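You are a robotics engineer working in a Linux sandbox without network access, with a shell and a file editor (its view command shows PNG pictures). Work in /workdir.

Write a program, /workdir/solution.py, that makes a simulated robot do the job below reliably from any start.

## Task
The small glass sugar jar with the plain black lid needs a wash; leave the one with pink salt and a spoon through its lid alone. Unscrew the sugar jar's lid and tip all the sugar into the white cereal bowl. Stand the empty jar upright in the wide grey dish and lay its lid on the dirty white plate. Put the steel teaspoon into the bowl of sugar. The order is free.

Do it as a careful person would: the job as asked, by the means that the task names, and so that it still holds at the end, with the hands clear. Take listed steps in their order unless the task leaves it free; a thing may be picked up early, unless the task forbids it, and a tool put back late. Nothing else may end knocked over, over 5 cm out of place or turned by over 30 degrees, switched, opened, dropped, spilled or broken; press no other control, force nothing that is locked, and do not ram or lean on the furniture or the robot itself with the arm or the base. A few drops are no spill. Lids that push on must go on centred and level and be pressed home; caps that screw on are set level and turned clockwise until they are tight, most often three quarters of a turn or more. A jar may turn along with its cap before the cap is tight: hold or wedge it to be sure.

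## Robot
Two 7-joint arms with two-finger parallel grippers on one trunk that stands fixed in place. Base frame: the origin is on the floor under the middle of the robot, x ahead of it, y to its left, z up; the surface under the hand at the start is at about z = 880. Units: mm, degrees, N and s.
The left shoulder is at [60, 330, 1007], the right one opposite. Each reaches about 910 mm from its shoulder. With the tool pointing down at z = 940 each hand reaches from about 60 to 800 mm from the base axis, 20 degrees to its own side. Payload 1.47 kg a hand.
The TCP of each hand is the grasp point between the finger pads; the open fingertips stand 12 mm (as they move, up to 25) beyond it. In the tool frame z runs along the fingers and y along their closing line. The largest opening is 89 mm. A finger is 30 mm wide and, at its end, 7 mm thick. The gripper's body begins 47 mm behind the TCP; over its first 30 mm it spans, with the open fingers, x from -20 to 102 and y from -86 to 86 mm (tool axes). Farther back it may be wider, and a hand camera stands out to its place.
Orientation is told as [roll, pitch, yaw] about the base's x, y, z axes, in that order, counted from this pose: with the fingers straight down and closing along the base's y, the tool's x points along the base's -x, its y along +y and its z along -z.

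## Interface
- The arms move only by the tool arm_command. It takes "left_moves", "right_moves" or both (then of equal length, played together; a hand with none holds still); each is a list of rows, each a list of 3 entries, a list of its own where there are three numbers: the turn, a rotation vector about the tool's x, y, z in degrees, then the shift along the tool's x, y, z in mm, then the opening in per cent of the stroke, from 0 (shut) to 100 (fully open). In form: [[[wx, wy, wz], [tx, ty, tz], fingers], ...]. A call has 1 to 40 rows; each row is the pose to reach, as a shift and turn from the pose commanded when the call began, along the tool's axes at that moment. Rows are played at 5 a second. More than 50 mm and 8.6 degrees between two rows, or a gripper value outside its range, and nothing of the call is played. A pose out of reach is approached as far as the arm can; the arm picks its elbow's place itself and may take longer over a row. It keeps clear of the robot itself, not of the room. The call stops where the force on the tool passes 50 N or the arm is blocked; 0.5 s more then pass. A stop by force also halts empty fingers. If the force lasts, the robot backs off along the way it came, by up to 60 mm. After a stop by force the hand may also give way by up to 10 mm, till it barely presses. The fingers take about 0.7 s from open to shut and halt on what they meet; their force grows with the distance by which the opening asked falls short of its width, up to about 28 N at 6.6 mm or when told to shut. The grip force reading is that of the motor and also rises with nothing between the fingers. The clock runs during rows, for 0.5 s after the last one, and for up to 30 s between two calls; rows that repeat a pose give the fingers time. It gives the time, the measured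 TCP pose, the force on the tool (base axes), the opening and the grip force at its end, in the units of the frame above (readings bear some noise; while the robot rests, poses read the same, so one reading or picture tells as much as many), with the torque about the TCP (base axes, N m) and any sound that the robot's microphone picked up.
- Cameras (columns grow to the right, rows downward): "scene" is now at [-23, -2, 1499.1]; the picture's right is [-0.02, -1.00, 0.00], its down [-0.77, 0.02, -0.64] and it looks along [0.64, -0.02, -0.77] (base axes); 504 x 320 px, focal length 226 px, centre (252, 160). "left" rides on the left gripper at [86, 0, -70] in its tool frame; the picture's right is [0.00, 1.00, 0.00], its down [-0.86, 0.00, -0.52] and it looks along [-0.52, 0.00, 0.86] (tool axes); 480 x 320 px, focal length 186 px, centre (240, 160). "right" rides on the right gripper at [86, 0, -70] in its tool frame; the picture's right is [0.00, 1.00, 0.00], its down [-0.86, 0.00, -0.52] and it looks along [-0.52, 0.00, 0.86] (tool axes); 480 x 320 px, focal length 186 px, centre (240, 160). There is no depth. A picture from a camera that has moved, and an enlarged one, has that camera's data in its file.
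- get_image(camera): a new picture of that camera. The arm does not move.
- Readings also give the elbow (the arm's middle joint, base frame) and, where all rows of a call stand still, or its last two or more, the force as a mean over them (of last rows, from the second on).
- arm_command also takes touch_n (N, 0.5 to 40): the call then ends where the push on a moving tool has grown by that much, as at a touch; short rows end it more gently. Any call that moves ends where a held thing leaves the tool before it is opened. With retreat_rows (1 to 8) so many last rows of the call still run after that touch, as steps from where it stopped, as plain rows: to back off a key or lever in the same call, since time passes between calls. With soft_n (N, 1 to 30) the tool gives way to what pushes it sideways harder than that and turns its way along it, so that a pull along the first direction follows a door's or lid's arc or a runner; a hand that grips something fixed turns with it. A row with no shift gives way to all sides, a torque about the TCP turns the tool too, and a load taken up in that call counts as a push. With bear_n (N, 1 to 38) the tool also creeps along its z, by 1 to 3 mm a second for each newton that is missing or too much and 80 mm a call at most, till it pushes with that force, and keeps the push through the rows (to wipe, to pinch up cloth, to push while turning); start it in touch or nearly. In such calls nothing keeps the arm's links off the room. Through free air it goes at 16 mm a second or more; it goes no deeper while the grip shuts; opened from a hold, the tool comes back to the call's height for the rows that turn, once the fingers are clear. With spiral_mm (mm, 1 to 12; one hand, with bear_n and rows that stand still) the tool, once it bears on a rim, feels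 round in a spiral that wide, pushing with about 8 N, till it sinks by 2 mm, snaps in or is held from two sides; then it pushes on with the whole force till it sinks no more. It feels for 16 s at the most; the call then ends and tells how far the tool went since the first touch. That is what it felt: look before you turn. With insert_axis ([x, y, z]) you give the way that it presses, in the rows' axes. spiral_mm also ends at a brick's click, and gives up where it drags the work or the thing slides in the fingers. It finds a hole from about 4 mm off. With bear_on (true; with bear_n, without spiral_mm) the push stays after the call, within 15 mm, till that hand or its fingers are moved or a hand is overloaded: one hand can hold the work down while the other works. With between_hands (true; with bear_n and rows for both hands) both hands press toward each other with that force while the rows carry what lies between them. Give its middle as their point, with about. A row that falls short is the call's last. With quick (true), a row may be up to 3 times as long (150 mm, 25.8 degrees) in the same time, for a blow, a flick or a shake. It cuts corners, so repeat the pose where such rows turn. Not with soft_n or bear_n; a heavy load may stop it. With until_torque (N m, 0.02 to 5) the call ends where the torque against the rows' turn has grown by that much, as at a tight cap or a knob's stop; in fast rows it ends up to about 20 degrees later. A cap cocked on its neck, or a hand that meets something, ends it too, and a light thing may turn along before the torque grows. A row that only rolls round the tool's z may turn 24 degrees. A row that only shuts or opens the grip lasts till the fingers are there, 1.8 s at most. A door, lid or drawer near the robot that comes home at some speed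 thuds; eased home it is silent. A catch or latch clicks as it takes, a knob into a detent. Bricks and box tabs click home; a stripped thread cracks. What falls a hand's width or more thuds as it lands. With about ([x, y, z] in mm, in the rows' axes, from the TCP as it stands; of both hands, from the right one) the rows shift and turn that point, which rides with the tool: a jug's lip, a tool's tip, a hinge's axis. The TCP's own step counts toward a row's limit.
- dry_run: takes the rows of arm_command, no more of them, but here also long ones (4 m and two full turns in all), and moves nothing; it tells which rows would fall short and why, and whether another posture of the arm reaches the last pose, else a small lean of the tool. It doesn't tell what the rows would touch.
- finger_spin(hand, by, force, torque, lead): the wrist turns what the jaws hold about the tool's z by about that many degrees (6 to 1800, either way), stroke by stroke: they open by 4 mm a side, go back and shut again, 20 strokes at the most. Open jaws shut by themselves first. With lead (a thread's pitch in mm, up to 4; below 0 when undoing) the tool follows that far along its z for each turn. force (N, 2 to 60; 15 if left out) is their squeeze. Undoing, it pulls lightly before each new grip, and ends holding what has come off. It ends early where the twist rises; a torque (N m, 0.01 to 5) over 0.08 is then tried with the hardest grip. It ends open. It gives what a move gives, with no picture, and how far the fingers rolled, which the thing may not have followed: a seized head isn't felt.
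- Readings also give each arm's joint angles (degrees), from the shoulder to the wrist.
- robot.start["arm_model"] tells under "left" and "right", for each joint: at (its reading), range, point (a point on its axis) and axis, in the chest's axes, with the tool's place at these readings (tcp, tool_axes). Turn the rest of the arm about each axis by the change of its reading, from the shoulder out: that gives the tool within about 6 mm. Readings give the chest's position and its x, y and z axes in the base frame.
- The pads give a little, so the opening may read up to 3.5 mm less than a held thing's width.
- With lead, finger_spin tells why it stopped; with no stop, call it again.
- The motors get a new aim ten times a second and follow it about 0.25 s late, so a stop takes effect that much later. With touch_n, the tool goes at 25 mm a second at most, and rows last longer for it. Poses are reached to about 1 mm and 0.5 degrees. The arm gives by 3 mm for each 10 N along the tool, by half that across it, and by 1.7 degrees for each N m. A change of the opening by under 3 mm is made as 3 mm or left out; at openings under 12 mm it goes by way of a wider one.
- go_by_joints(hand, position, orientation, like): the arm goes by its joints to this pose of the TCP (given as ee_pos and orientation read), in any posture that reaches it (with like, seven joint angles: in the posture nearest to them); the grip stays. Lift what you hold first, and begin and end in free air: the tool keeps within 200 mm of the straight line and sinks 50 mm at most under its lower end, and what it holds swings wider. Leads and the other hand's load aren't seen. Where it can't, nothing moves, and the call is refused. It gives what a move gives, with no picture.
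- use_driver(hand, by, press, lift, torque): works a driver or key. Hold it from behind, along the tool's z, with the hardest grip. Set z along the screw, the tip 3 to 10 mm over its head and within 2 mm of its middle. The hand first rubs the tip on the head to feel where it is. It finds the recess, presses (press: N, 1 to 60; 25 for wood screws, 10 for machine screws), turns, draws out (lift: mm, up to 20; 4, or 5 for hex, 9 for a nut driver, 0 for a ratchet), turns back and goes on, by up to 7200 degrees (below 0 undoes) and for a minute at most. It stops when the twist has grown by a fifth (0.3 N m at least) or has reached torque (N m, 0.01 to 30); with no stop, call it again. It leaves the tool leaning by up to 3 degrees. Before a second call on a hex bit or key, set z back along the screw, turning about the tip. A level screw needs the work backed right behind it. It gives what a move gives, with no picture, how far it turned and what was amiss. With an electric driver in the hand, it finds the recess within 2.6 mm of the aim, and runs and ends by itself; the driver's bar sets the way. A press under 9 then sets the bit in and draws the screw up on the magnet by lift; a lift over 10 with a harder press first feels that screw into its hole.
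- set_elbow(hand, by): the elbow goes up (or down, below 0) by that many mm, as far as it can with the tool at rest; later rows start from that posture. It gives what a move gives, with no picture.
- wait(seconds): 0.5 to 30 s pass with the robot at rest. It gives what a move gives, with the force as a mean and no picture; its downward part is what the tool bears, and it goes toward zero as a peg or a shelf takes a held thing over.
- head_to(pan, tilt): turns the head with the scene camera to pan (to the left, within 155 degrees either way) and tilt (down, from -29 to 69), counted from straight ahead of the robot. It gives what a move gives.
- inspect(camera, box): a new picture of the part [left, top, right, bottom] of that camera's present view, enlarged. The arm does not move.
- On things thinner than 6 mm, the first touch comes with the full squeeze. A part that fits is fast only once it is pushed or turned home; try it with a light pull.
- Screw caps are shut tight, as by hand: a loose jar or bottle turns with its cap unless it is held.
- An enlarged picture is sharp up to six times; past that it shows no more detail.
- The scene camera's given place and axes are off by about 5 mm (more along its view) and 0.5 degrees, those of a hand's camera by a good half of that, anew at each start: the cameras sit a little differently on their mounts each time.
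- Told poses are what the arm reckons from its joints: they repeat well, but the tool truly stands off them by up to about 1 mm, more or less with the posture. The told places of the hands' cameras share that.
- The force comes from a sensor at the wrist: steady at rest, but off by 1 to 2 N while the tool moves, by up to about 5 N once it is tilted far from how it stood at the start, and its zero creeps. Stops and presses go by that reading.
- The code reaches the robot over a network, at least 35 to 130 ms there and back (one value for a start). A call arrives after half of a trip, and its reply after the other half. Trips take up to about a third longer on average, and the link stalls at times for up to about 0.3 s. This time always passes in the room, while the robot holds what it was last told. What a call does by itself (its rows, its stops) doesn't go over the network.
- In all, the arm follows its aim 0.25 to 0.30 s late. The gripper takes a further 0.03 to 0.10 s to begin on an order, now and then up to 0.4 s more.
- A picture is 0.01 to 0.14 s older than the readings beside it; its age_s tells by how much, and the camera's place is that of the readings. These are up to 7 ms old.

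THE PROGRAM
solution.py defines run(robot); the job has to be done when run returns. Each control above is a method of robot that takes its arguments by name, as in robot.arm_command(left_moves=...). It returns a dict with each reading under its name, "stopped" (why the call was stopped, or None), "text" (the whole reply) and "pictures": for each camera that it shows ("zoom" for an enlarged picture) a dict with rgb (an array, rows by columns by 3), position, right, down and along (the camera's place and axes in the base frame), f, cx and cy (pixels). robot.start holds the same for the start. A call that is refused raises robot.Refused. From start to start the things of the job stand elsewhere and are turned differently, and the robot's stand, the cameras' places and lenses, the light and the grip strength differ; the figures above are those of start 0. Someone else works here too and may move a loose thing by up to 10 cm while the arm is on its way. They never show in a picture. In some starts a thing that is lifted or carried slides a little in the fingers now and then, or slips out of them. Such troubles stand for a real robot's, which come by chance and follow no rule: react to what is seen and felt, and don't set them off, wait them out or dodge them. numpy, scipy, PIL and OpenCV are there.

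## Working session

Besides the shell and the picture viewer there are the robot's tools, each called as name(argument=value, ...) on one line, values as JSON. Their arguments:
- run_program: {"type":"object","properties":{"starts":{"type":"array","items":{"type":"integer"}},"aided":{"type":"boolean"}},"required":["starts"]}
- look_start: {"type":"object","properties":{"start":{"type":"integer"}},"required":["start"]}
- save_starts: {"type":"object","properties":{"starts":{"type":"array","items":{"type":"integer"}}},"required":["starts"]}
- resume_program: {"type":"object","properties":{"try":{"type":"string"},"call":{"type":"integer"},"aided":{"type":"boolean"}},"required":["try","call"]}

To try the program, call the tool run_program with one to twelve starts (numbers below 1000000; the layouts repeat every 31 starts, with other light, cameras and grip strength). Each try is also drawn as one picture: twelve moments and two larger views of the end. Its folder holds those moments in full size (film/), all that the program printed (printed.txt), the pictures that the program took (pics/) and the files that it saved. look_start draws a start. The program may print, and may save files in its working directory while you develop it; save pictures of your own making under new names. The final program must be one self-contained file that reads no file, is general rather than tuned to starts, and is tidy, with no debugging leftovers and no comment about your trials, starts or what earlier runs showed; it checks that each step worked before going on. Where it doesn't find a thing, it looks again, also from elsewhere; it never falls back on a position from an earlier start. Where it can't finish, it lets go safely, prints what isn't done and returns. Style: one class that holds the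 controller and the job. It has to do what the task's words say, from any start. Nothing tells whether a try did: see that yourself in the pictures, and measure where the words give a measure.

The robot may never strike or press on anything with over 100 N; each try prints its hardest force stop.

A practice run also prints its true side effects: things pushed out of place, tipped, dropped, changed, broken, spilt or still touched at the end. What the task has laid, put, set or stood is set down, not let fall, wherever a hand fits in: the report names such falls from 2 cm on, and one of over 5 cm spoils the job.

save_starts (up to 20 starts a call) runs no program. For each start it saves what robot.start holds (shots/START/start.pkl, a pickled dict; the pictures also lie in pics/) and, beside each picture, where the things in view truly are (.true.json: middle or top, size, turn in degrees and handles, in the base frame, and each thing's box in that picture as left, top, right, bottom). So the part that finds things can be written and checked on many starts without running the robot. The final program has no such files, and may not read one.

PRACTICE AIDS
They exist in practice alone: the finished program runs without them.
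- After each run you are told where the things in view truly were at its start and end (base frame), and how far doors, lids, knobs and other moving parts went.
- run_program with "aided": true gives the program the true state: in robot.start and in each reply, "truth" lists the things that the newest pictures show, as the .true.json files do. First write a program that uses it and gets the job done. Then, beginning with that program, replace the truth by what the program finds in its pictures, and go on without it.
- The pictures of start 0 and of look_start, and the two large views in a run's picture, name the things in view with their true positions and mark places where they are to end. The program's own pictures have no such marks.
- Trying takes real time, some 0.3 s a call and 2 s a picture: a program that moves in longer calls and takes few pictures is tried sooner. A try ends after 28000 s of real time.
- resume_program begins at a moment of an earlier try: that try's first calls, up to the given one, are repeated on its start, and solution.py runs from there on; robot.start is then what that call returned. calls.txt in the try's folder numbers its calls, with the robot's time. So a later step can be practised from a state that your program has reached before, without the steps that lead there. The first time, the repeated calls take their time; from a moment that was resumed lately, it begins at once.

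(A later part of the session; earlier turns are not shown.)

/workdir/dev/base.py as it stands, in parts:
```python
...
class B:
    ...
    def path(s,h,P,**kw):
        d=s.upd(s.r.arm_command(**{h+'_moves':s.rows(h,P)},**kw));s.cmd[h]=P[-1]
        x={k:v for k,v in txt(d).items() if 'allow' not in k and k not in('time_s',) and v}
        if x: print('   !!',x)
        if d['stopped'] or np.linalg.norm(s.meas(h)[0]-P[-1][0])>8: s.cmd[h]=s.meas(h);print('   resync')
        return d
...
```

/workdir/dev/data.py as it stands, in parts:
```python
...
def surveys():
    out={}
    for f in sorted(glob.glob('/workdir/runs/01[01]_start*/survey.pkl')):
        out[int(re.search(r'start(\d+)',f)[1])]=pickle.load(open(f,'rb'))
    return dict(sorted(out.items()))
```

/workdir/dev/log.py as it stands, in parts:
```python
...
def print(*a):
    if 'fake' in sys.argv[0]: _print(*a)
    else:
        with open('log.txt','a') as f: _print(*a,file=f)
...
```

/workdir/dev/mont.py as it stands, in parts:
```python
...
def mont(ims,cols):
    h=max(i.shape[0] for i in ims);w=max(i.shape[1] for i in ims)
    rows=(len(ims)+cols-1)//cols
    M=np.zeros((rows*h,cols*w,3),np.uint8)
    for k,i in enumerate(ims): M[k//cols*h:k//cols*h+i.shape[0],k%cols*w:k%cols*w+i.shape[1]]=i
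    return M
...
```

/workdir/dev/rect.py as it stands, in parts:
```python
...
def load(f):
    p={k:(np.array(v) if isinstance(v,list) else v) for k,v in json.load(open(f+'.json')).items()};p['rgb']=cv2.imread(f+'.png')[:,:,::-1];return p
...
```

```bash
cd /workdir && cat dev/build.py dev/log.py dev/aid.py dev/fake.py dev/carve_run.py dev/data.py dev/rect.py dev/v.py dev/ev.sh
```

```text
import sys
src=''.join(open(f'/workdir/src/{n}.py').read() for n in('a_head','b_model','c_move','d_see','e_job'))
for x in sys.argv[1:]: src+='\n\n'+open(f'/workdir/dev/{x}.py').read()
open('/workdir/solution.py','w').write(src)
import time,sys,traceback
_print=print
def print(*a):
    if 'fake' in sys.argv[0]: _print(*a)
    else:
        with open('log.txt','a') as f: _print(*a,file=f)
def P(*a): print(*[np.round(x,1).tolist() if isinstance(x,(np.ndarray,float,np.floating)) else x for x in a])
def _wrap(name,after):
    f=getattr(Job,name)
    def g(s,*a,**k):
        t=time.process_time();r=f(s,*a,**k);after(s,r,time.process_time()-t,*a,**k);return r
    setattr(Job,name,g)
_wrap('plan',lambda s,r,t,*a,**k:P('      plan',a[1].__qualname__.split('.')[1],a[0],'cost',r.cost,r.values,r.keys[1].round().astype(int),'%.1fs'%t))
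_wrap('route',lambda s,r,t,*a,**k:P('      route',a[0],len(r),[int(np.abs(x).max()) for x in np.diff([s.joints(a[0])]+r,axis=0)]))
def _sw(s,r,t,h,g):
    if not r: P('!! swing failed',h,s.joints(h),g,s.state.get('text','')[:0])
_wrap('swing',_sw)
def _mv(s,r,t,h,*a,**k):
    d=s.state;P('   ',d['time_s'],sys._getframe(2).f_code.co_name,h,d[h+'_ee_pos'],'F',d[h+'_ft_force'],'T',d[h+'_ft_torque'],'w',d[h+'_width'],d[h+'_grip_force'],'touch' if r is True else '')
_wrap('move',_mv);_wrap('fingers',_mv)
_wrap('in_reach',lambda s,r,t,h,p: r or P('!! dry run refused',h,s.state['time_s'],[v for k,v in s.robot.dry_run(**s.rows(h,p)).items() if 'short' in k]))
_wrap('approach',lambda s,r,t,n,p:P('      use',f'{n}/{r.hand[0]}:{r.cost:.0f}',r.values,r.keys[1].round().astype(int)))
_run=run
def run(robot):
    try: _run(robot)
    except Exception as e:
        print(traceback.format_exc());print('!! CRASH',repr(e));_print('CRASH',repr(e))
NAMES={'jar':'sugar jar','bowl':'cereal bowl','dish':'pasta bowl','plate':'lunch plate','spoon':'teaspoon','lid':'sugar jar lid'}
def _truth(s,d):
    tr=d.get('truth') or []
    T=s.__dict__.setdefault('T',{})
    for t in (tr['things'] if isinstance(tr,dict) else tr):
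        o=T.get(t['name']);T[t['name']]=t
        n={v:k for k,v in NAMES.items()}.get(t['name'])
        if o and n and n in s.at and apart(np.array(o['centre']),np.array(t['centre']))>8 and apart(s.at[n],np.array(t['centre']))>8:
            P('!! MOVED',n,o['centre'],t['centre'],'t',s.state['time_s'],'hand dist before',[round(np.linalg.norm(p-o['centre'])) for p in s.__dict__.get('lastp',[])],'after',[round(np.linalg.norm(s.pose(h)[0]-o['centre'])) for h in HANDS],[f.name for f in traceback.extract_stack()[-7:-2]])
    s.lastp=[s.pose(h)[0] for h in HANDS]
    return T
_note=Job.note
def note(s,d):
    _note(s,d);_truth(s,d)
    if d.get('stopped') and 'as much as was asked' not in d['stopped']: P('!! stopped',d['stopped'])
    for k in d:
        if k not in s.robot.start and k not in('stopped','text','truth') and d[k] and 'mean force' not in k and 'allow' not in k and 'stopped' not in k: P('!! key',s.state['time_s'],k,d[k])
    for h in HANDS:
        if s.held[h] and 'time_s' in d and NAMES[s.held[h].name] in [t['name'] for t in d.get('truth') or []]:
            t=s.T[NAMES[s.held[h].name]];p,R=s.pose(h);P('        inhand',s.held[h].name,(np.array(t['centre'])-p)@R,t.get('tilt'),s.state[h+'_width'])
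    return d
Job.note=note
def _set(s,n):
    t=s.T[NAMES[n]];s.at[n]=np.array(t['centre'][:2]+[t['foot_top_z'][0] if n in('jar','lid') else 880.],float)
    if n=='spoon': s.spoon_heading=t['yaw']
def survey(s):
    if not s.at: _truth(s,s.robot.start)
    _truth(s,s.robot.get_image(camera='scene'))
    for n in ['jar','bowl','dish','plate','spoon']+['lid']*s.opened:
        if n not in [x.name for x in s.held.values() if x]: _set(s,n);P('   survey',n,s.T[NAMES[n]]['centre'],s.T[NAMES[n]].get('tilt'))
def look_again(s,n,h):
    _truth(s,s.robot.get_image(camera=h));_truth(s,s.robot.get_image(camera='scene'));old=s.at[n];_set(s,n);d=apart(old,s.at[n])
    if d>3: P('!! seen moved',n,d,s.state['time_s'])
    return d
Job.survey=survey;Job.look_again=look_again
"""kinematic stand-in for checking the planner offline"""
import sys,pickle,json,io,contextlib,time,traceback;sys.path[:0]=['/workdir','/workdir/dev']
import numpy as np
import solution as S
from data import truth,NAMES
class Fake:
    class Refused(Exception): pass
    def __init__(s,n):
        s.start=pickle.load(open(f'/workdir/shots/{n}/start.pkl','rb'));s.T=truth(n);s.start['truth']=list(s.T.values())
        s.j=S.Job(s);s.q={h:s.j.joints(h) for h in S.HANDS};s.aim=dict(s.j.aim);s.w={h:89 for h in S.HANDS};s.t=0;s.k=0
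    def rep(s,stop=None):
        d={'stopped':stop,'time_s':round(s.t,1)}
        for h in S.HANDS:
            p,R=[x[0] for x in s.j.forward(h,s.q[h])[:2]]
            d.update({h+'_ee_pos':p.round(1).tolist(),h+'_orientation':S.Rotation.from_matrix(R@S.TOOL_DOWN).as_euler('xyz',degrees=True).tolist(),h+'_joint angles':s.q[h].tolist(),h+'_width':s.w[h],h+'_ft_force':[0,0,0]})
        return d
    def go_by_joints(s,hand,position,orientation,like):
        s.t+=.8+np.abs(s.q[hand]-like).max()/45;s.q[hand]=np.array(like);s.aim[hand]=tuple(x[0] for x in s.j.forward(hand,like)[:2]);return s.rep()
    def dry_run(s,**k): return {}
    def get_image(s,camera):
        for n,p in s.job.at.items():
            s.T.setdefault(n,dict(name='sugar jar lid',foot_top_z=[886,906]))['centre']=p.tolist()
        return {'truth':list(s.T.values())}
    def arm_command(s,touch_n=None,**k):
        (h,rows),=k.items();h=h[:-6];p0,R0=s.aim[h]
        for w,t,g in rows:
            s.aim[h]=(p0+R0@t,R0@S.turn(np.array(w,float)));s.q[h]=s.j.inverse(h,s.q[h][None],s.aim[h],4)[0];s.t+=.2
            s.w[h]=g*.89 if g else (6 if s.w[h]<40 else 66)
        s.t+=.6
        return s.rep('touch' if touch_n else None)
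if __name__=='__main__':
    for n in map(int,sys.argv[1:]):
        r=Fake(n);buf=io.StringIO();t=time.time();err=''
        with contextlib.redirect_stdout(buf):
            try: r.job=S.Job(r);r.job.run()
            except Exception as e: err=repr(e);traceback.print_exc(file=buf)
        open(f'/tmp/fake{n}.txt','w').write(buf.getvalue())
        L=buf.getvalue().split('\n');used=[]
        for i,l in enumerate(L):
            if l.strip().startswith('plan'): last=l.split()
            if l.strip().startswith('use'): used.append(l.split()[1])
            if 'Trying' in l: used.append(l)
        print(n,'cpu %.0f'%(time.time()-t),'t %.0f'%r.t,err,' '.join(used),flush=True)
import pickle
def run(robot):
    s=Job(robot);out=[]
    for h in HANDS: s.park(h)
    s.at={};s.room=lambda c:np.where((c[...,0]>640)|(np.abs(c[...,1])>800),0,np.maximum(0,c[...,2]-1030))
    for h in HANDS:
        s.travel(h,s.rest_posture(h,SIDE[h]*85))
    for h in HANDS:
        s.note(robot.head_to(pan=SIDE[h]*22,tilt=50))
        bg=robot.get_image(camera='scene')['pictures']['scene']
        n=0
        while n<22:
            q=s.random.uniform((-40,-10,-100,50,-150,-70,-100),(60,75,100,140,150,120,100))
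            q[0]*=1
            c,r=s.balls(h,q,89);c=c[0]
            if (c[:,2]-r)[np.r_[:7,10:len(r)]].min()<1060 or c[:,0].max()>580 or c[:,2].max()>1300 or np.abs(c[:,1]).max()>560 or c[:6,0].min()<170 or s.crowding(h,q[None],89,margin=30)[0]>0: continue
            try: s.travel(h,q)
            except RuntimeError as e: print(e);continue
            out.append(dict(h=h,q=s.joints(h),bg=bg['rgb'],pic=robot.get_image(camera='scene')['pictures']['scene']));n+=1
        s.travel(h,s.rest_posture(h,SIDE[h]*85))
    pickle.dump(dict(out=out,start=dict(robot.start)),open('carve.pkl','wb'))
import pickle,glob,json,re,numpy as np,cv2,sys
sys.path.insert(0,'/workdir/dev')
from mont import mont
NAMES={'jar':'sugar jar','bowl':'cereal bowl','dish':'pasta bowl','plate':'lunch plate','spoon':'teaspoon'}
def truth(s):
    T={}
    for c in ['scene','left','right']:
        for t in json.load(open(f'/workdir/shots/{s%31}/pics/000_{c}.true.json'))['things']: T[t['name']]=t
    return {k:T[v] for k,v in NAMES.items()}
def surveys():
    out={}
    for f in sorted(glob.glob('/workdir/runs/01[01]_start*/survey.pkl')):
        out[int(re.search(r'start(\d+)',f)[1])]=pickle.load(open(f,'rb'))
    return dict(sorted(out.items()))
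import json,cv2,numpy as np,sys
sys.path.insert(0,'dev')
from base import *
def load(f):
    p={k:(np.array(v) if isinstance(v,list) else v) for k,v in json.load(open(f+'.json')).items()};p['rgb']=cv2.imread(f+'.png')[:,:,::-1];return p
def proj(p,X):
    d=X-p['position'];z=d@p['along'];return np.stack([p['cx']+p['f']*(d@p['right'])/z,p['cy']+p['f']*(d@p['down'])/z],-1)
if __name__=='__main__':
    out=[]
    for f,p,o,ax,ext,s in [('042',[450.9,-149.8,1099.9],[-.1,.3,0],0,(130,30,150),3),('035',[450,-149.6,1099.8],[-.1,.3,.1],0,(170,30,330),1.5),('050',[449.6,-150.4,1100.3],[-.1,0,80.6],1,(100,30,150),3),('056',[449.6,-150.4,1100.3],[-.1,0,80.6],1,(100,30,150),3)]:
        pic=load(f'runs/004_start0/pics/{f}_zoom');R=rpy2R(o)
        a=np.arange(-ext[0],ext[0],1/s);z=np.arange(ext[1],-ext[2],-1/s)
        X=np.array(p)+a[None,:,None]*R[:,ax]+z[:,None,None]*R[:,2]
        uv=proj(pic,X).astype(np.float32)-.5
        im=cv2.remap(pic['rgb'][:,:,::-1],uv[...,0],uv[...,1],cv2.INTER_CUBIC);im=(255*(im/255.)**.6).astype(np.uint8)
        st=20 if s==3 else 40
        for v in range(-160,170,st):
            x=int((v+ext[0])*s);cv2.line(im,(x,0),(x,2000),(0,200,255),1);cv2.putText(im,str(v),(x+1,10),0,.35,(0,0,255),1)
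        for v in range(0,-340,-st):
            y=int((ext[1]-v)*s);cv2.line(im,(0,y),(2000,y),(0,200,255),1);cv2.putText(im,str(v),(0,y-2),0,.35,(0,0,255),1)
        out.append(im[:540])
    a=np.hstack(out[:2]);b=np.hstack(out[2:]);b=np.pad(b,((0,0),(0,a.shape[1]-b.shape[1]),(0,0)))
    cv2.imwrite('/tmp/m.png',np.vstack([a,b]))
import sys,cv2,numpy as np,glob,os
sys.path.insert(0,'/workdir/dev')
from mont import mont
# v.py cols scale files...
cols=int(sys.argv[1]);sc=float(sys.argv[2]);ims=[]
for f in sys.argv[3:]:
    im=cv2.imread(f);im=cv2.resize(im,None,fx=sc,fy=sc,interpolation=cv2.INTER_CUBIC if sc>1 else cv2.INTER_AREA)
    cv2.putText(im,os.path.basename(f)[:-4],(3,14),0,0.5,(0,255,255),1);ims.append(im)
cv2.imwrite('/tmp/m.png',mont(ims,cols))
#!/bin/bash
# ev.sh RUN : notable lines of each try
for d in $(ls -d /workdir/runs/$1_start* | sort -V); do echo "== ${d##*/}"; grep -E "^!!|Trying|Error|^Not|^Done" $d/log.txt | cut -c1-${2:-220}; done
```

```bash
cd /workdir && ls runs | tr '\n' ' ' && cat dev/e6.py dev/e5.py dev/t2.py dev/t3.py dev/mont.py; python - <<'E'
import sys;sys.path.insert(0,'dev')
from data import *
S=surveys();print(list(S))
s=S[list(S)[0]];print(type(s), s.keys() if isinstance(s,dict) else len(s))
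for p in s['pics']: print({k:(v.shape if k=='rgb' else np.round(v,1).tolist() if k not in('cam','q') and not isinstance(v,str) else v) for k,v in p.items()})
E
```

```text
003_start0 004_start0 005_start7 006_start7 007_start19 007_start27 008_start19 009_start19 009_start27 010_start101 010_start102 010_start104 010_start105 010_start106 010_start108 010_start93 010_start94 010_start95 010_start96 010_start97 010_start98 011_start112 011_start117 011_start119 011_start120 011_start121 011_start122 011_start123 012_start7 013_start0 013_start1 013_start13 013_start20 013_start27 013_start4 013_start7 013_start9 014_start0 014_start12 014_start2 014_start20 014_start27 014_start3 014_start30 014_start5 015_start13 def run(robot):
    b=B(robot);K={h:Kin(robot.start,h) for h in('left','right')}
    b.move('left',[300,450,1250],tool(0,90))
    h='right';k=K[h];rng=np.random.default_rng(1)
    np.set_printoptions(precision=0,suppress=True,linewidth=200)
    def go(q):
        q0=np.radians(b.s[h+'_joint angles']);Q=q0+(q-q0)*np.linspace(0,1,20)[:,None]
        p,R,P,_=k.fk(Q);u=p[-1]-p[0];u/=np.linalg.norm(u)+1e-9
        dev=np.linalg.norm(np.cross(p-p[0],u),axis=1).max();sink=min(p[0,2],p[-1,2])-p[:,2].min();t0=b.s['time_s']
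        try:
            d=b.upd(robot.go_by_joints(hand=h,position=list(map(float,p[-1])),orientation=list(map(float,R2rpy(R[-1]))),like=list(map(float,np.degrees(q)))))
            r=np.array(b.s[h+'_joint angles'])-np.degrees(q);x={k:v for k,v in txt(d).items() if 'allow' not in k and k not in('time_s',) and v}
        except robot.Refused as e: r=e;x=''
        print(np.degrees(q),'step %d dev %d sink %d dt %.1f'%(np.degrees(np.abs(q-q0).max()),dev,sink,b.s['time_s']-t0),r,x)
    q0=np.radians(b.s[h+'_joint angles']);qt=np.radians([-50,-63,0,126,0,77,0])
    for s in (.25,.5,.75,1): go(q0+(qt-q0)*s)
    go(np.radians([0,-63,0,126,0,77,0]));go(np.radians([0,-30,0,100,0,77,0]))
    n=0
    while n<26:
        q0=np.radians(b.s[h+'_joint angles']);q=q0+rng.uniform(-1,1,7)*np.radians([30,60,110][n%3])
        if (np.minimum(q-k.rng[:,0],k.rng[:,1]-q)<.2).any(): continue
        p,R,P,_=k.fk(q0+(q-q0)*np.linspace(0,1,10)[:,None])
        if p[:,2].min()<1130 or p[-1,2]>1400 or p[-1,0]<280 or p[:,0].max()>600 or p[:,1].min()<-560 or p[:,1].max()>50 or P[:,3,2].min()<1100 or R[-1,2,2]>0: continue
        go(q);n+=1
import json
def run(robot):
    b=B(robot);K={h:Kin(robot.start,h) for h in('left','right')}
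    pan=robot.start['head pan, tilt'][0];log={}
    def swing(h,az):
        sg=1 if h=='left' else -1
        q=np.radians([-sg*az,-35,0,108,0,57,0]);q0=np.radians(b.s[h+'_joint angles']);n=int(np.ceil(np.abs(q-q0).max()/1.3))
        for i in range(1,n+1):
            qi=q0+(q-q0)*i/n;p,R,_,_=K[h].fk(qi)
            try: b.upd(robot.go_by_joints(hand=h,position=list(map(float,p[0])),orientation=list(map(float,R2rpy(R[0]))),like=list(map(float,np.degrees(qi)))))
            except robot.Refused as e: print('refused',h,az,e)
            e=np.abs(np.degrees(qi)-b.s[h+'_joint angles']).max()
            if e>10: print('mismatch',h,az,e)
    def shot(cam,box=None):
        d=robot.inspect(camera=cam,box=box) if box else robot.get_image(camera=cam)
        pic=dict(list(d['pictures'].values())[0]);pic['cam']=cam;pic['q']={h:b.s[h+'_joint angles'] for h in K};pics.append(pic)
    pics=[]
    for c,p in robot.start['pictures'].items(): pics.append(dict(p,cam=c,q={h:b.s[h+'_joint angles'] for h in K}))
    swing('left',45+max(0,pan)*.5);swing('right',-45+min(0,pan)*.5)
    b.upd(robot.head_to(pan=pan,tilt=48))
    shot('scene');shot('scene',[40,60,292,220]);shot('scene',[212,60,464,220])
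    C=580*np.array([np.cos(np.radians(pan)),np.sin(np.radians(pan))])
    for h,sg in(('left',1),('right',-1)):
        az=np.degrees(np.arctan2(C[1]-330*sg,C[0]-60))+sg*20
        swing(h,az);shot(h)
    import pickle
    pickle.dump(dict(pics=pics,start={k:v for k,v in robot.start.items() if k!='pictures'}),open('survey.pkl','wb'))
from data import *
from rect import proj
S=surveys();ims=[]
for s in (93,97,106,120):
    for i in (4,6,7):
        p=S[s]['pics'][i]
        x=np.arange(1050,150,-4.);y=np.arange(800,-800,-4.)
        X=np.stack(np.broadcast_arrays(x[:,None],y[None],880.),-1)
        uv=proj(p,X).astype(np.float32)-.5
        im=cv2.remap(p['rgb'],uv[...,0],uv[...,1],cv2.INTER_LINEAR)
        L=np.log(cv2.GaussianBlur(im.astype(np.float32),(0,0),1)+8)
        w=(L[...,0]+L[...,1])/2-L[...,2]
        ims.append(np.vstack([im[...,::-1],cv2.applyColorMap(np.clip((w+.1)*640,0,255).astype(np.uint8),cv2.COLORMAP_JET)]))
cv2.imwrite('/tmp/m.png',mont(ims,4)[:, :])
from data import *
from kin import *
np.set_printoptions(precision=0,suppress=True,linewidth=200)
S=surveys()
for s,h in((97,'left'),(102,'right'),(122,'right'),(104,'right'),(117,'right')):
    P=S[s]['pics'];print(s,h,*[np.array(P[i]['q'][h]) for i in(0,3,7)],np.array(P[0]['q']['left' if h=='right' else 'right']))
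    print(open(glob.glob(f'runs/01?_start{s}/calls.txt')[0]).read().split('\n')[:6])
import pickle,sys,numpy as np,cv2
def mont(ims,cols):
    h=max(i.shape[0] for i in ims);w=max(i.shape[1] for i in ims)
    rows=(len(ims)+cols-1)//cols
    M=np.zeros((rows*h,cols*w,3),np.uint8)
    for k,i in enumerate(ims): M[k//cols*h:k//cols*h+i.shape[0],k%cols*w:k%cols*w+i.shape[1]]=i
    return M
if __name__=='__main__':
    cam=sys.argv[1];ss=[int(a) for a in sys.argv[2:]]
    ims=[]
    for s in ss:
        d=pickle.load(open(f'shots/{s}/start.pkl','rb'))
        im=d['pictures'][cam]['rgb'][:,:,::-1].copy()
        im=cv2.resize(im,None,fx=1.3,fy=1.3,interpolation=cv2.INTER_CUBIC)
        cv2.putText(im,str(s),(5,20),0,0.7,(0,255,255),2);ims.append(im)
    cv2.imwrite('/tmp/m.png',mont(ims,3))
[93, 94, 95, 96, 97, 98, 101, 102, 104, 105, 106, 108, 112, 117, 119, 120, 121, 122, 123]
<class 'dict'> dict_keys(['pics', 'start'])
{'position': [-28.1, -4.2, 1492.7], 'right': [-0.1, -1.0, 0.0], 'down': [-0.8, 0.0, -0.6], 'along': [0.6, -0.0, -0.8], 'f': 188.1, 'cx': 252.0, 'cy': 160.0, 'age_s': 0.1, 'rgb': (320, 504, 3), 'cam': 'scene', 'q': {'left': [73.3, -20.3, -29.9, 95.2, -10.3, 102.4, -137.3], 'right': [70.4, -27.3, -27.4, 100.1, -12.6, 104.1, -137.5]}}
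{'position': [263.4, -176.1, 1269.9], 'right': [-0.0, 1.0, -0.0], 'down': [0.9, 0.0, 0.5], 'along': [0.5, 0.0, -0.9], 'f': 186.4, 'cx': 240.0, 'cy': 160.0, 'age_s': 0.1, 'rgb': (320, 480, 3), 'cam': 'right', 'q': {'left': [73.3, -20.3, -29.9, 95.2, -10.3, 102.4, -137.3], 'right': [70.4, -27.3, -27.4, 100.1, -12.6, 104.1, -137.5]}}
{'position': [280.8, 135.8, 1269.3], 'right': [-0.0, 1.0, 0.0], 'down': [0.9, 0.0, 0.5], 'along': [0.5, 0.0, -0.9], 'f': 186.4, 'cx': 240.0, 'cy': 160.0, 'age_s': 0.1, 'rgb': (320, 480, 3), 'cam': 'left', 'q': {'left': [73.3, -20.3, -29.9, 95.2, -10.3, 102.4, -137.3], 'right': [70.4, -27.3, -27.4, 100.1, -12.6, 104.1, -137.5]}}
{'position': [-21.0, -4.6, 1502.2], 'right': [-0.1, -1.0, 0.0], 'down': [-0.7, 0.0, -0.7], 'along': [0.7, -0.0, -0.7], 'f': 188.1, 'cx': 252.0, 'cy': 160.0, 'age_s': 0.1, 'rgb': (320, 504, 3), 'cam': 'scene', 'q': {'left': [-43.8, -35.0, -0.6, 108.0, -0.9, 57.0, 0.6], 'right': [-45.0, -35.1, -0.9, 108.2, -1.2, 56.8, 0.7]}}
{'position': [-21.0, -4.6, 1502.2], 'right': [-0.1, -1.0, 0.0], 'down': [-0.7, 0.0, -0.7], 'along': [0.7, -0.0, -0.7], 'f': 376.3, 'cx': 424.0, 'cy': 200.0, 'age_s': 0.1, 'rgb': (320, 504, 3), 'cam': 'scene', 'q': {'left': [-43.8, -35.0, -0.6, 108.0, -0.9, 57.0, 0.6], 'right': [-45.0, -35.1, -0.9, 108.2, -1.2, 56.8, 0.7]}}
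{'position': [-21.0, -4.6, 1502.3], 'right': [-0.1, -1.0, 0.0], 'down': [-0.7, 0.0, -0.7], 'along': [0.7, -0.0, -0.7], 'f': 376.3, 'cx': 80.0, 'cy': 200.0, 'age_s': 0.1, 'rgb': (320, 504, 3), 'cam': 'scene', 'q': {'left': [-43.8, -35.0, -0.6, 108.0, -0.9, 57.0, 0.6], 'right': [-45.0, -35.1, -0.9, 108.2, -1.2, 56.8, 0.7]}}
{'position': [464.8, 220.2, 1462.3], 'right': [-0.3, -1.0, -0.0], 'down': [-0.9, 0.2, -0.3], 'along': [0.3, -0.1, -0.9], 'f': 186.4, 'cx': 240.0, 'cy': 160.0, 'age_s': 0.1, 'rgb': (320, 480, 3), 'cam': 'left', 'q': {'left': [14.5, -35.1, 0.4, 108.2, 0.2, 56.7, -0.1], 'right': [-45.0, -35.1, -0.9, 108.1, -1.2, 56.8, 0.7]}}
{'position': [472.7, -258.7, 1463.0], 'right': [0.2, -1.0, 0.0], 'down': [-0.9, -0.2, -0.3], 'along': [0.3, 0.1, -0.9], 'f': 186.4, 'cx': 240.0, 'cy': 160.0, 'age_s': 0.1, 'rgb': (320, 480, 3), 'cam': 'right', 'q': {'left': [14.5, -35.1, 0.3, 108.2, 0.4, 56.7, -0.2], 'right': [9.5, -34.9, 0.3, 107.9, 0.0, 57.1, 0.1]}}
```

View /workdir/start0/pics/000_scene.png

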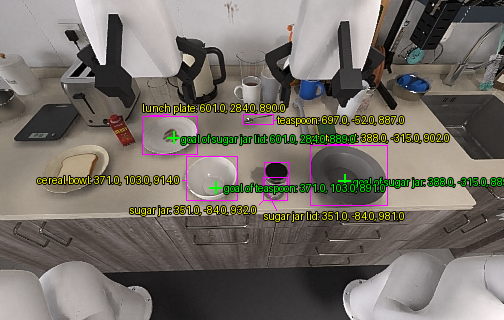

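```bash
cd /workdir && python - <<'E'
import sys;sys.path.insert(0,'dev')
from data import *
S=surveys()
ims=[]
for s in (93,106,120):
    for i in (3,4,5,6,7,1):
        im=S[s]['pics'][i]['rgb'][:,:,::-1].copy();cv2.putText(im,f'{s}/{i}',(3,14),0,.5,(0,255,255));ims.append(im)
cv2.imwrite('/tmp/m.png',mont(ims,3))
E
cat shots/0/pics/000_scene.true.json | head -c 1500; python - <<'E'
import json
for s in range(31):
    T={}
    for c in ['scene','left','right']:
        for t in json.load(open(f'/workdir/shots/{s}/pics/000_{c}.true.json'))['things']: T[t['name']]=t
    if s<3: print(list(T))
E
```

```text
{"time_s": 0.0, "things": [{"name": "sugar jar", "centre": [351.0, -84.0, 932.0], "size": [66.0, 66.0, 105.0], "yaw": 153.0, "tilt": 0, "foot_top_z": [880.0, 985.0], "box": [263, 177, 287, 200]}, {"name": "cereal bowl", "centre": [371.0, 103.0, 914.0], "size": [150.0, 148.0, 68.0], "yaw": -64.0, "tilt": 0, "foot_top_z": [880.0, 948.0], "box": [186, 156, 237, 200]}, {"name": "pasta bowl", "centre": [388.0, -315.0, 902.0], "size": [230.0, 226.0, 45.0], "yaw": -170.0, "tilt": 0, "foot_top_z": [880.0, 925.0], "box": [310, 145, 387, 205]}, {"name": "sugar jar lid", "centre": [351.0, -84.0, 981.0], "size": [68.0, 68.0, 20.0], "yaw": 153.0, "tilt": 0, "foot_top_z": [971.0, 991.0], "box": [264, 162, 289, 185]}, {"name": "lunch plate", "centre": [601.0, 284.0, 890.0], "size": [200.0, 197.0, 20.0], "yaw": -6.0, "tilt": 0, "foot_top_z": [880.0, 900.0], "box": [142, 116, 197, 154]}, {"name": "teaspoon", "centre": [697.0, -52.0, 887.0], "size": [140.0, 29.0, 14.0], "yaw": 115.0, "tilt": 0, "foot_top_z": [880.0, 894.0], "handles": [[705.0, -70.0, 887.0]], "box": [243, 114, 273, 124]}]}['sugar jar', 'cereal bowl', 'pasta bowl', 'sugar jar lid', 'lunch plate', 'teaspoon']
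['sugar jar', 'cereal bowl', 'pasta bowl', 'sugar jar lid', 'lunch plate', 'teaspoon', 'sponge', 'lid', 'dish brush', 'plastic beaker']
['sugar jar', 'cereal bowl', 'pasta bowl', 'sugar jar lid', 'lunch plate', 'teaspoon', 'sponge']
```

View /tmp/m.png

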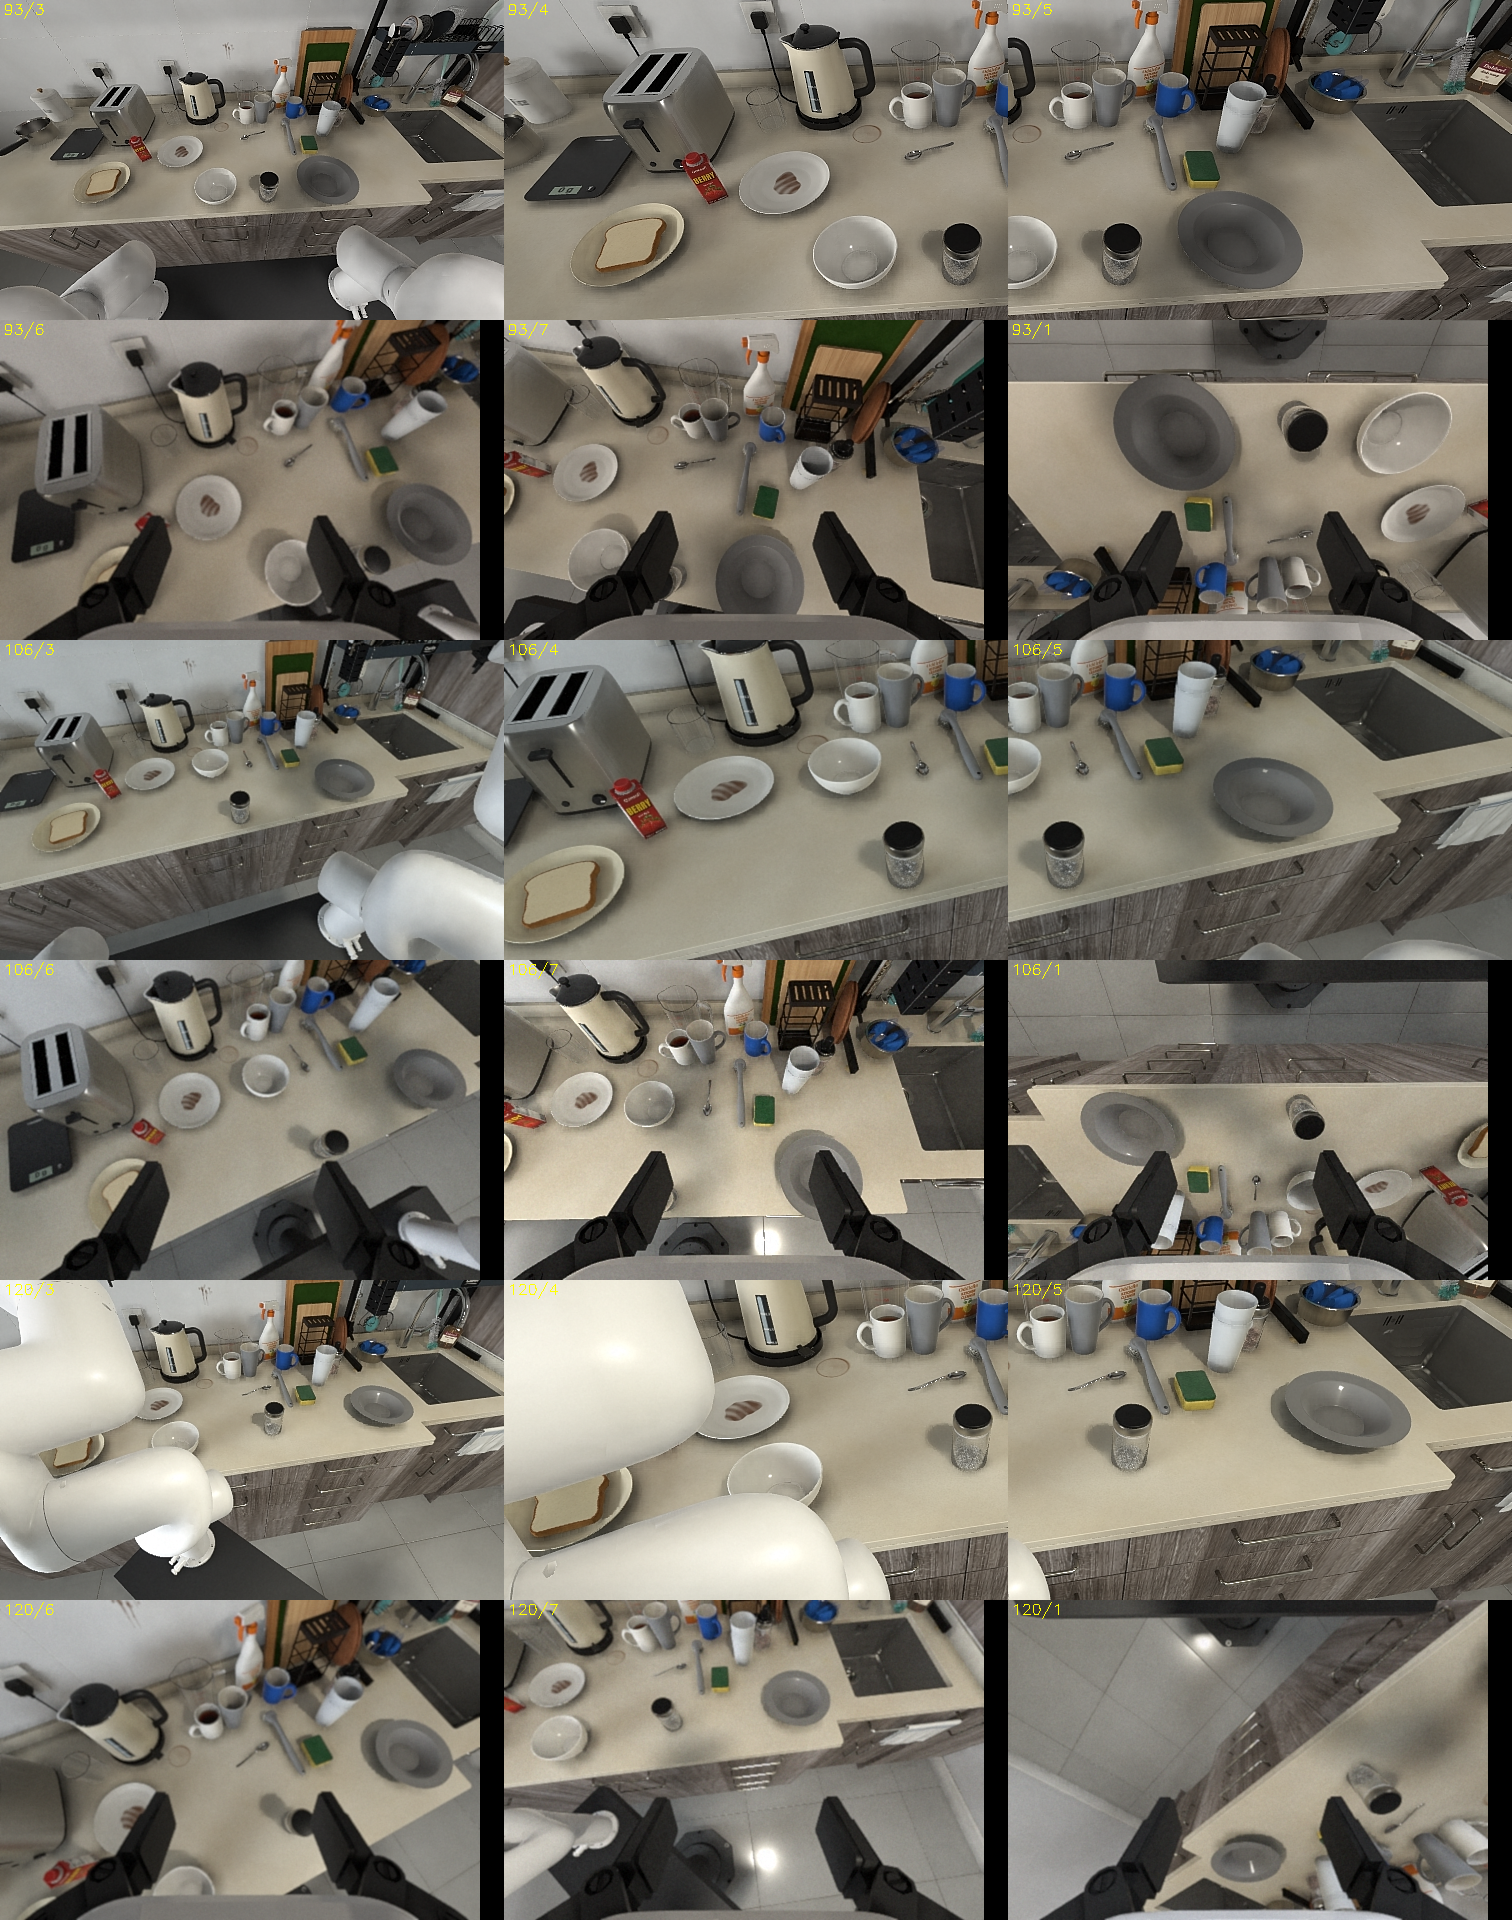

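```bash
cd /workdir && ls -la --time-style=full-iso runs | tail -20 | awk '{print $7,$9}'; ls runs/014_start5/pics | grep png | tr '\n' ' '; python dev/v.py 4 0.95 $(ls runs/014_start5/pics/*.png | sed -n 5,24p); python - <<'E'
import pickle,numpy as np
d=pickle.load(open('/workdir/shots/0/start.pkl','rb'));print(d['arm_model']['left'])
E
```

```text
20:08:46.713107992 011_start122
20:08:31.669107357 011_start123
20:25:00.941149083 012_start7
20:32:16.601167459 013_start0
20:33:27.545170451 013_start1
20:32:37.137168325 013_start13
20:34:26.481172937 013_start20
20:34:24.713172862 013_start27
20:32:42.405168547 013_start4
20:32:35.533168257 013_start7
20:34:20.429172681 013_start9
20:53:44.645221786 014_start0
20:49:21.425210684 014_start12
20:49:25.561210858 014_start2
20:52:24.137218390 014_start20
20:48:32.889208637 014_start27
20:48:43.269209075 014_start3
20:49:49.453211866 014_start30
20:48:32.577208624 014_start5
20:54:59.681224951 015_start13
000_left.png 000_right.png 000_scene.png 011_scene.png 019_right.png 020_scene.png 054_left.png 055_scene.png 071_right.png 072_scene.png 080_right.png 081_scene.png 091_right.png 092_scene.png 106_right.png 107_scene.png 118_right.png 119_scene.png 128_scene.png {'at': [48.64, -19.58, -5.46, 83.08, -2.14, 116.37, -137.46], 'range': [[-175.0, 175.0], [-116.0, 118.0], [-175.0, 175.0], [-3.0, 181.0], [-175.0, 175.0], [-95.0, 178.0], [-175.0, 175.0]], 'point': [[60.0, 330.0, 0.0], [60.0, 330.0, 0.0], [-4.9, 403.7, 276.1], [31.4, 370.1, 293.6], [233.8, 187.8, 515.2], [233.8, 187.8, 515.2], [289.9, 136.5, 418.3]], 'axis': [[0.0, 0.0, -1.0], [0.7506, 0.6607, 0.0], [0.2215, -0.2516, -0.9422], [0.688, 0.7251, -0.0319], [-0.6594, 0.6061, -0.4447], [0.6762, 0.7368, 0.0015], [-0.0015, -0.0007, 1.0]], 'slides': [False, False, False, False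, False, False, False], 'tcp': [290.1, 136.6, 268.5], 'tool_axes': [[-1.0, 0.0002, -0.0015], [0.0002, 1.0, 0.0007], [0.0015, 0.0007, -1.0]]}
```

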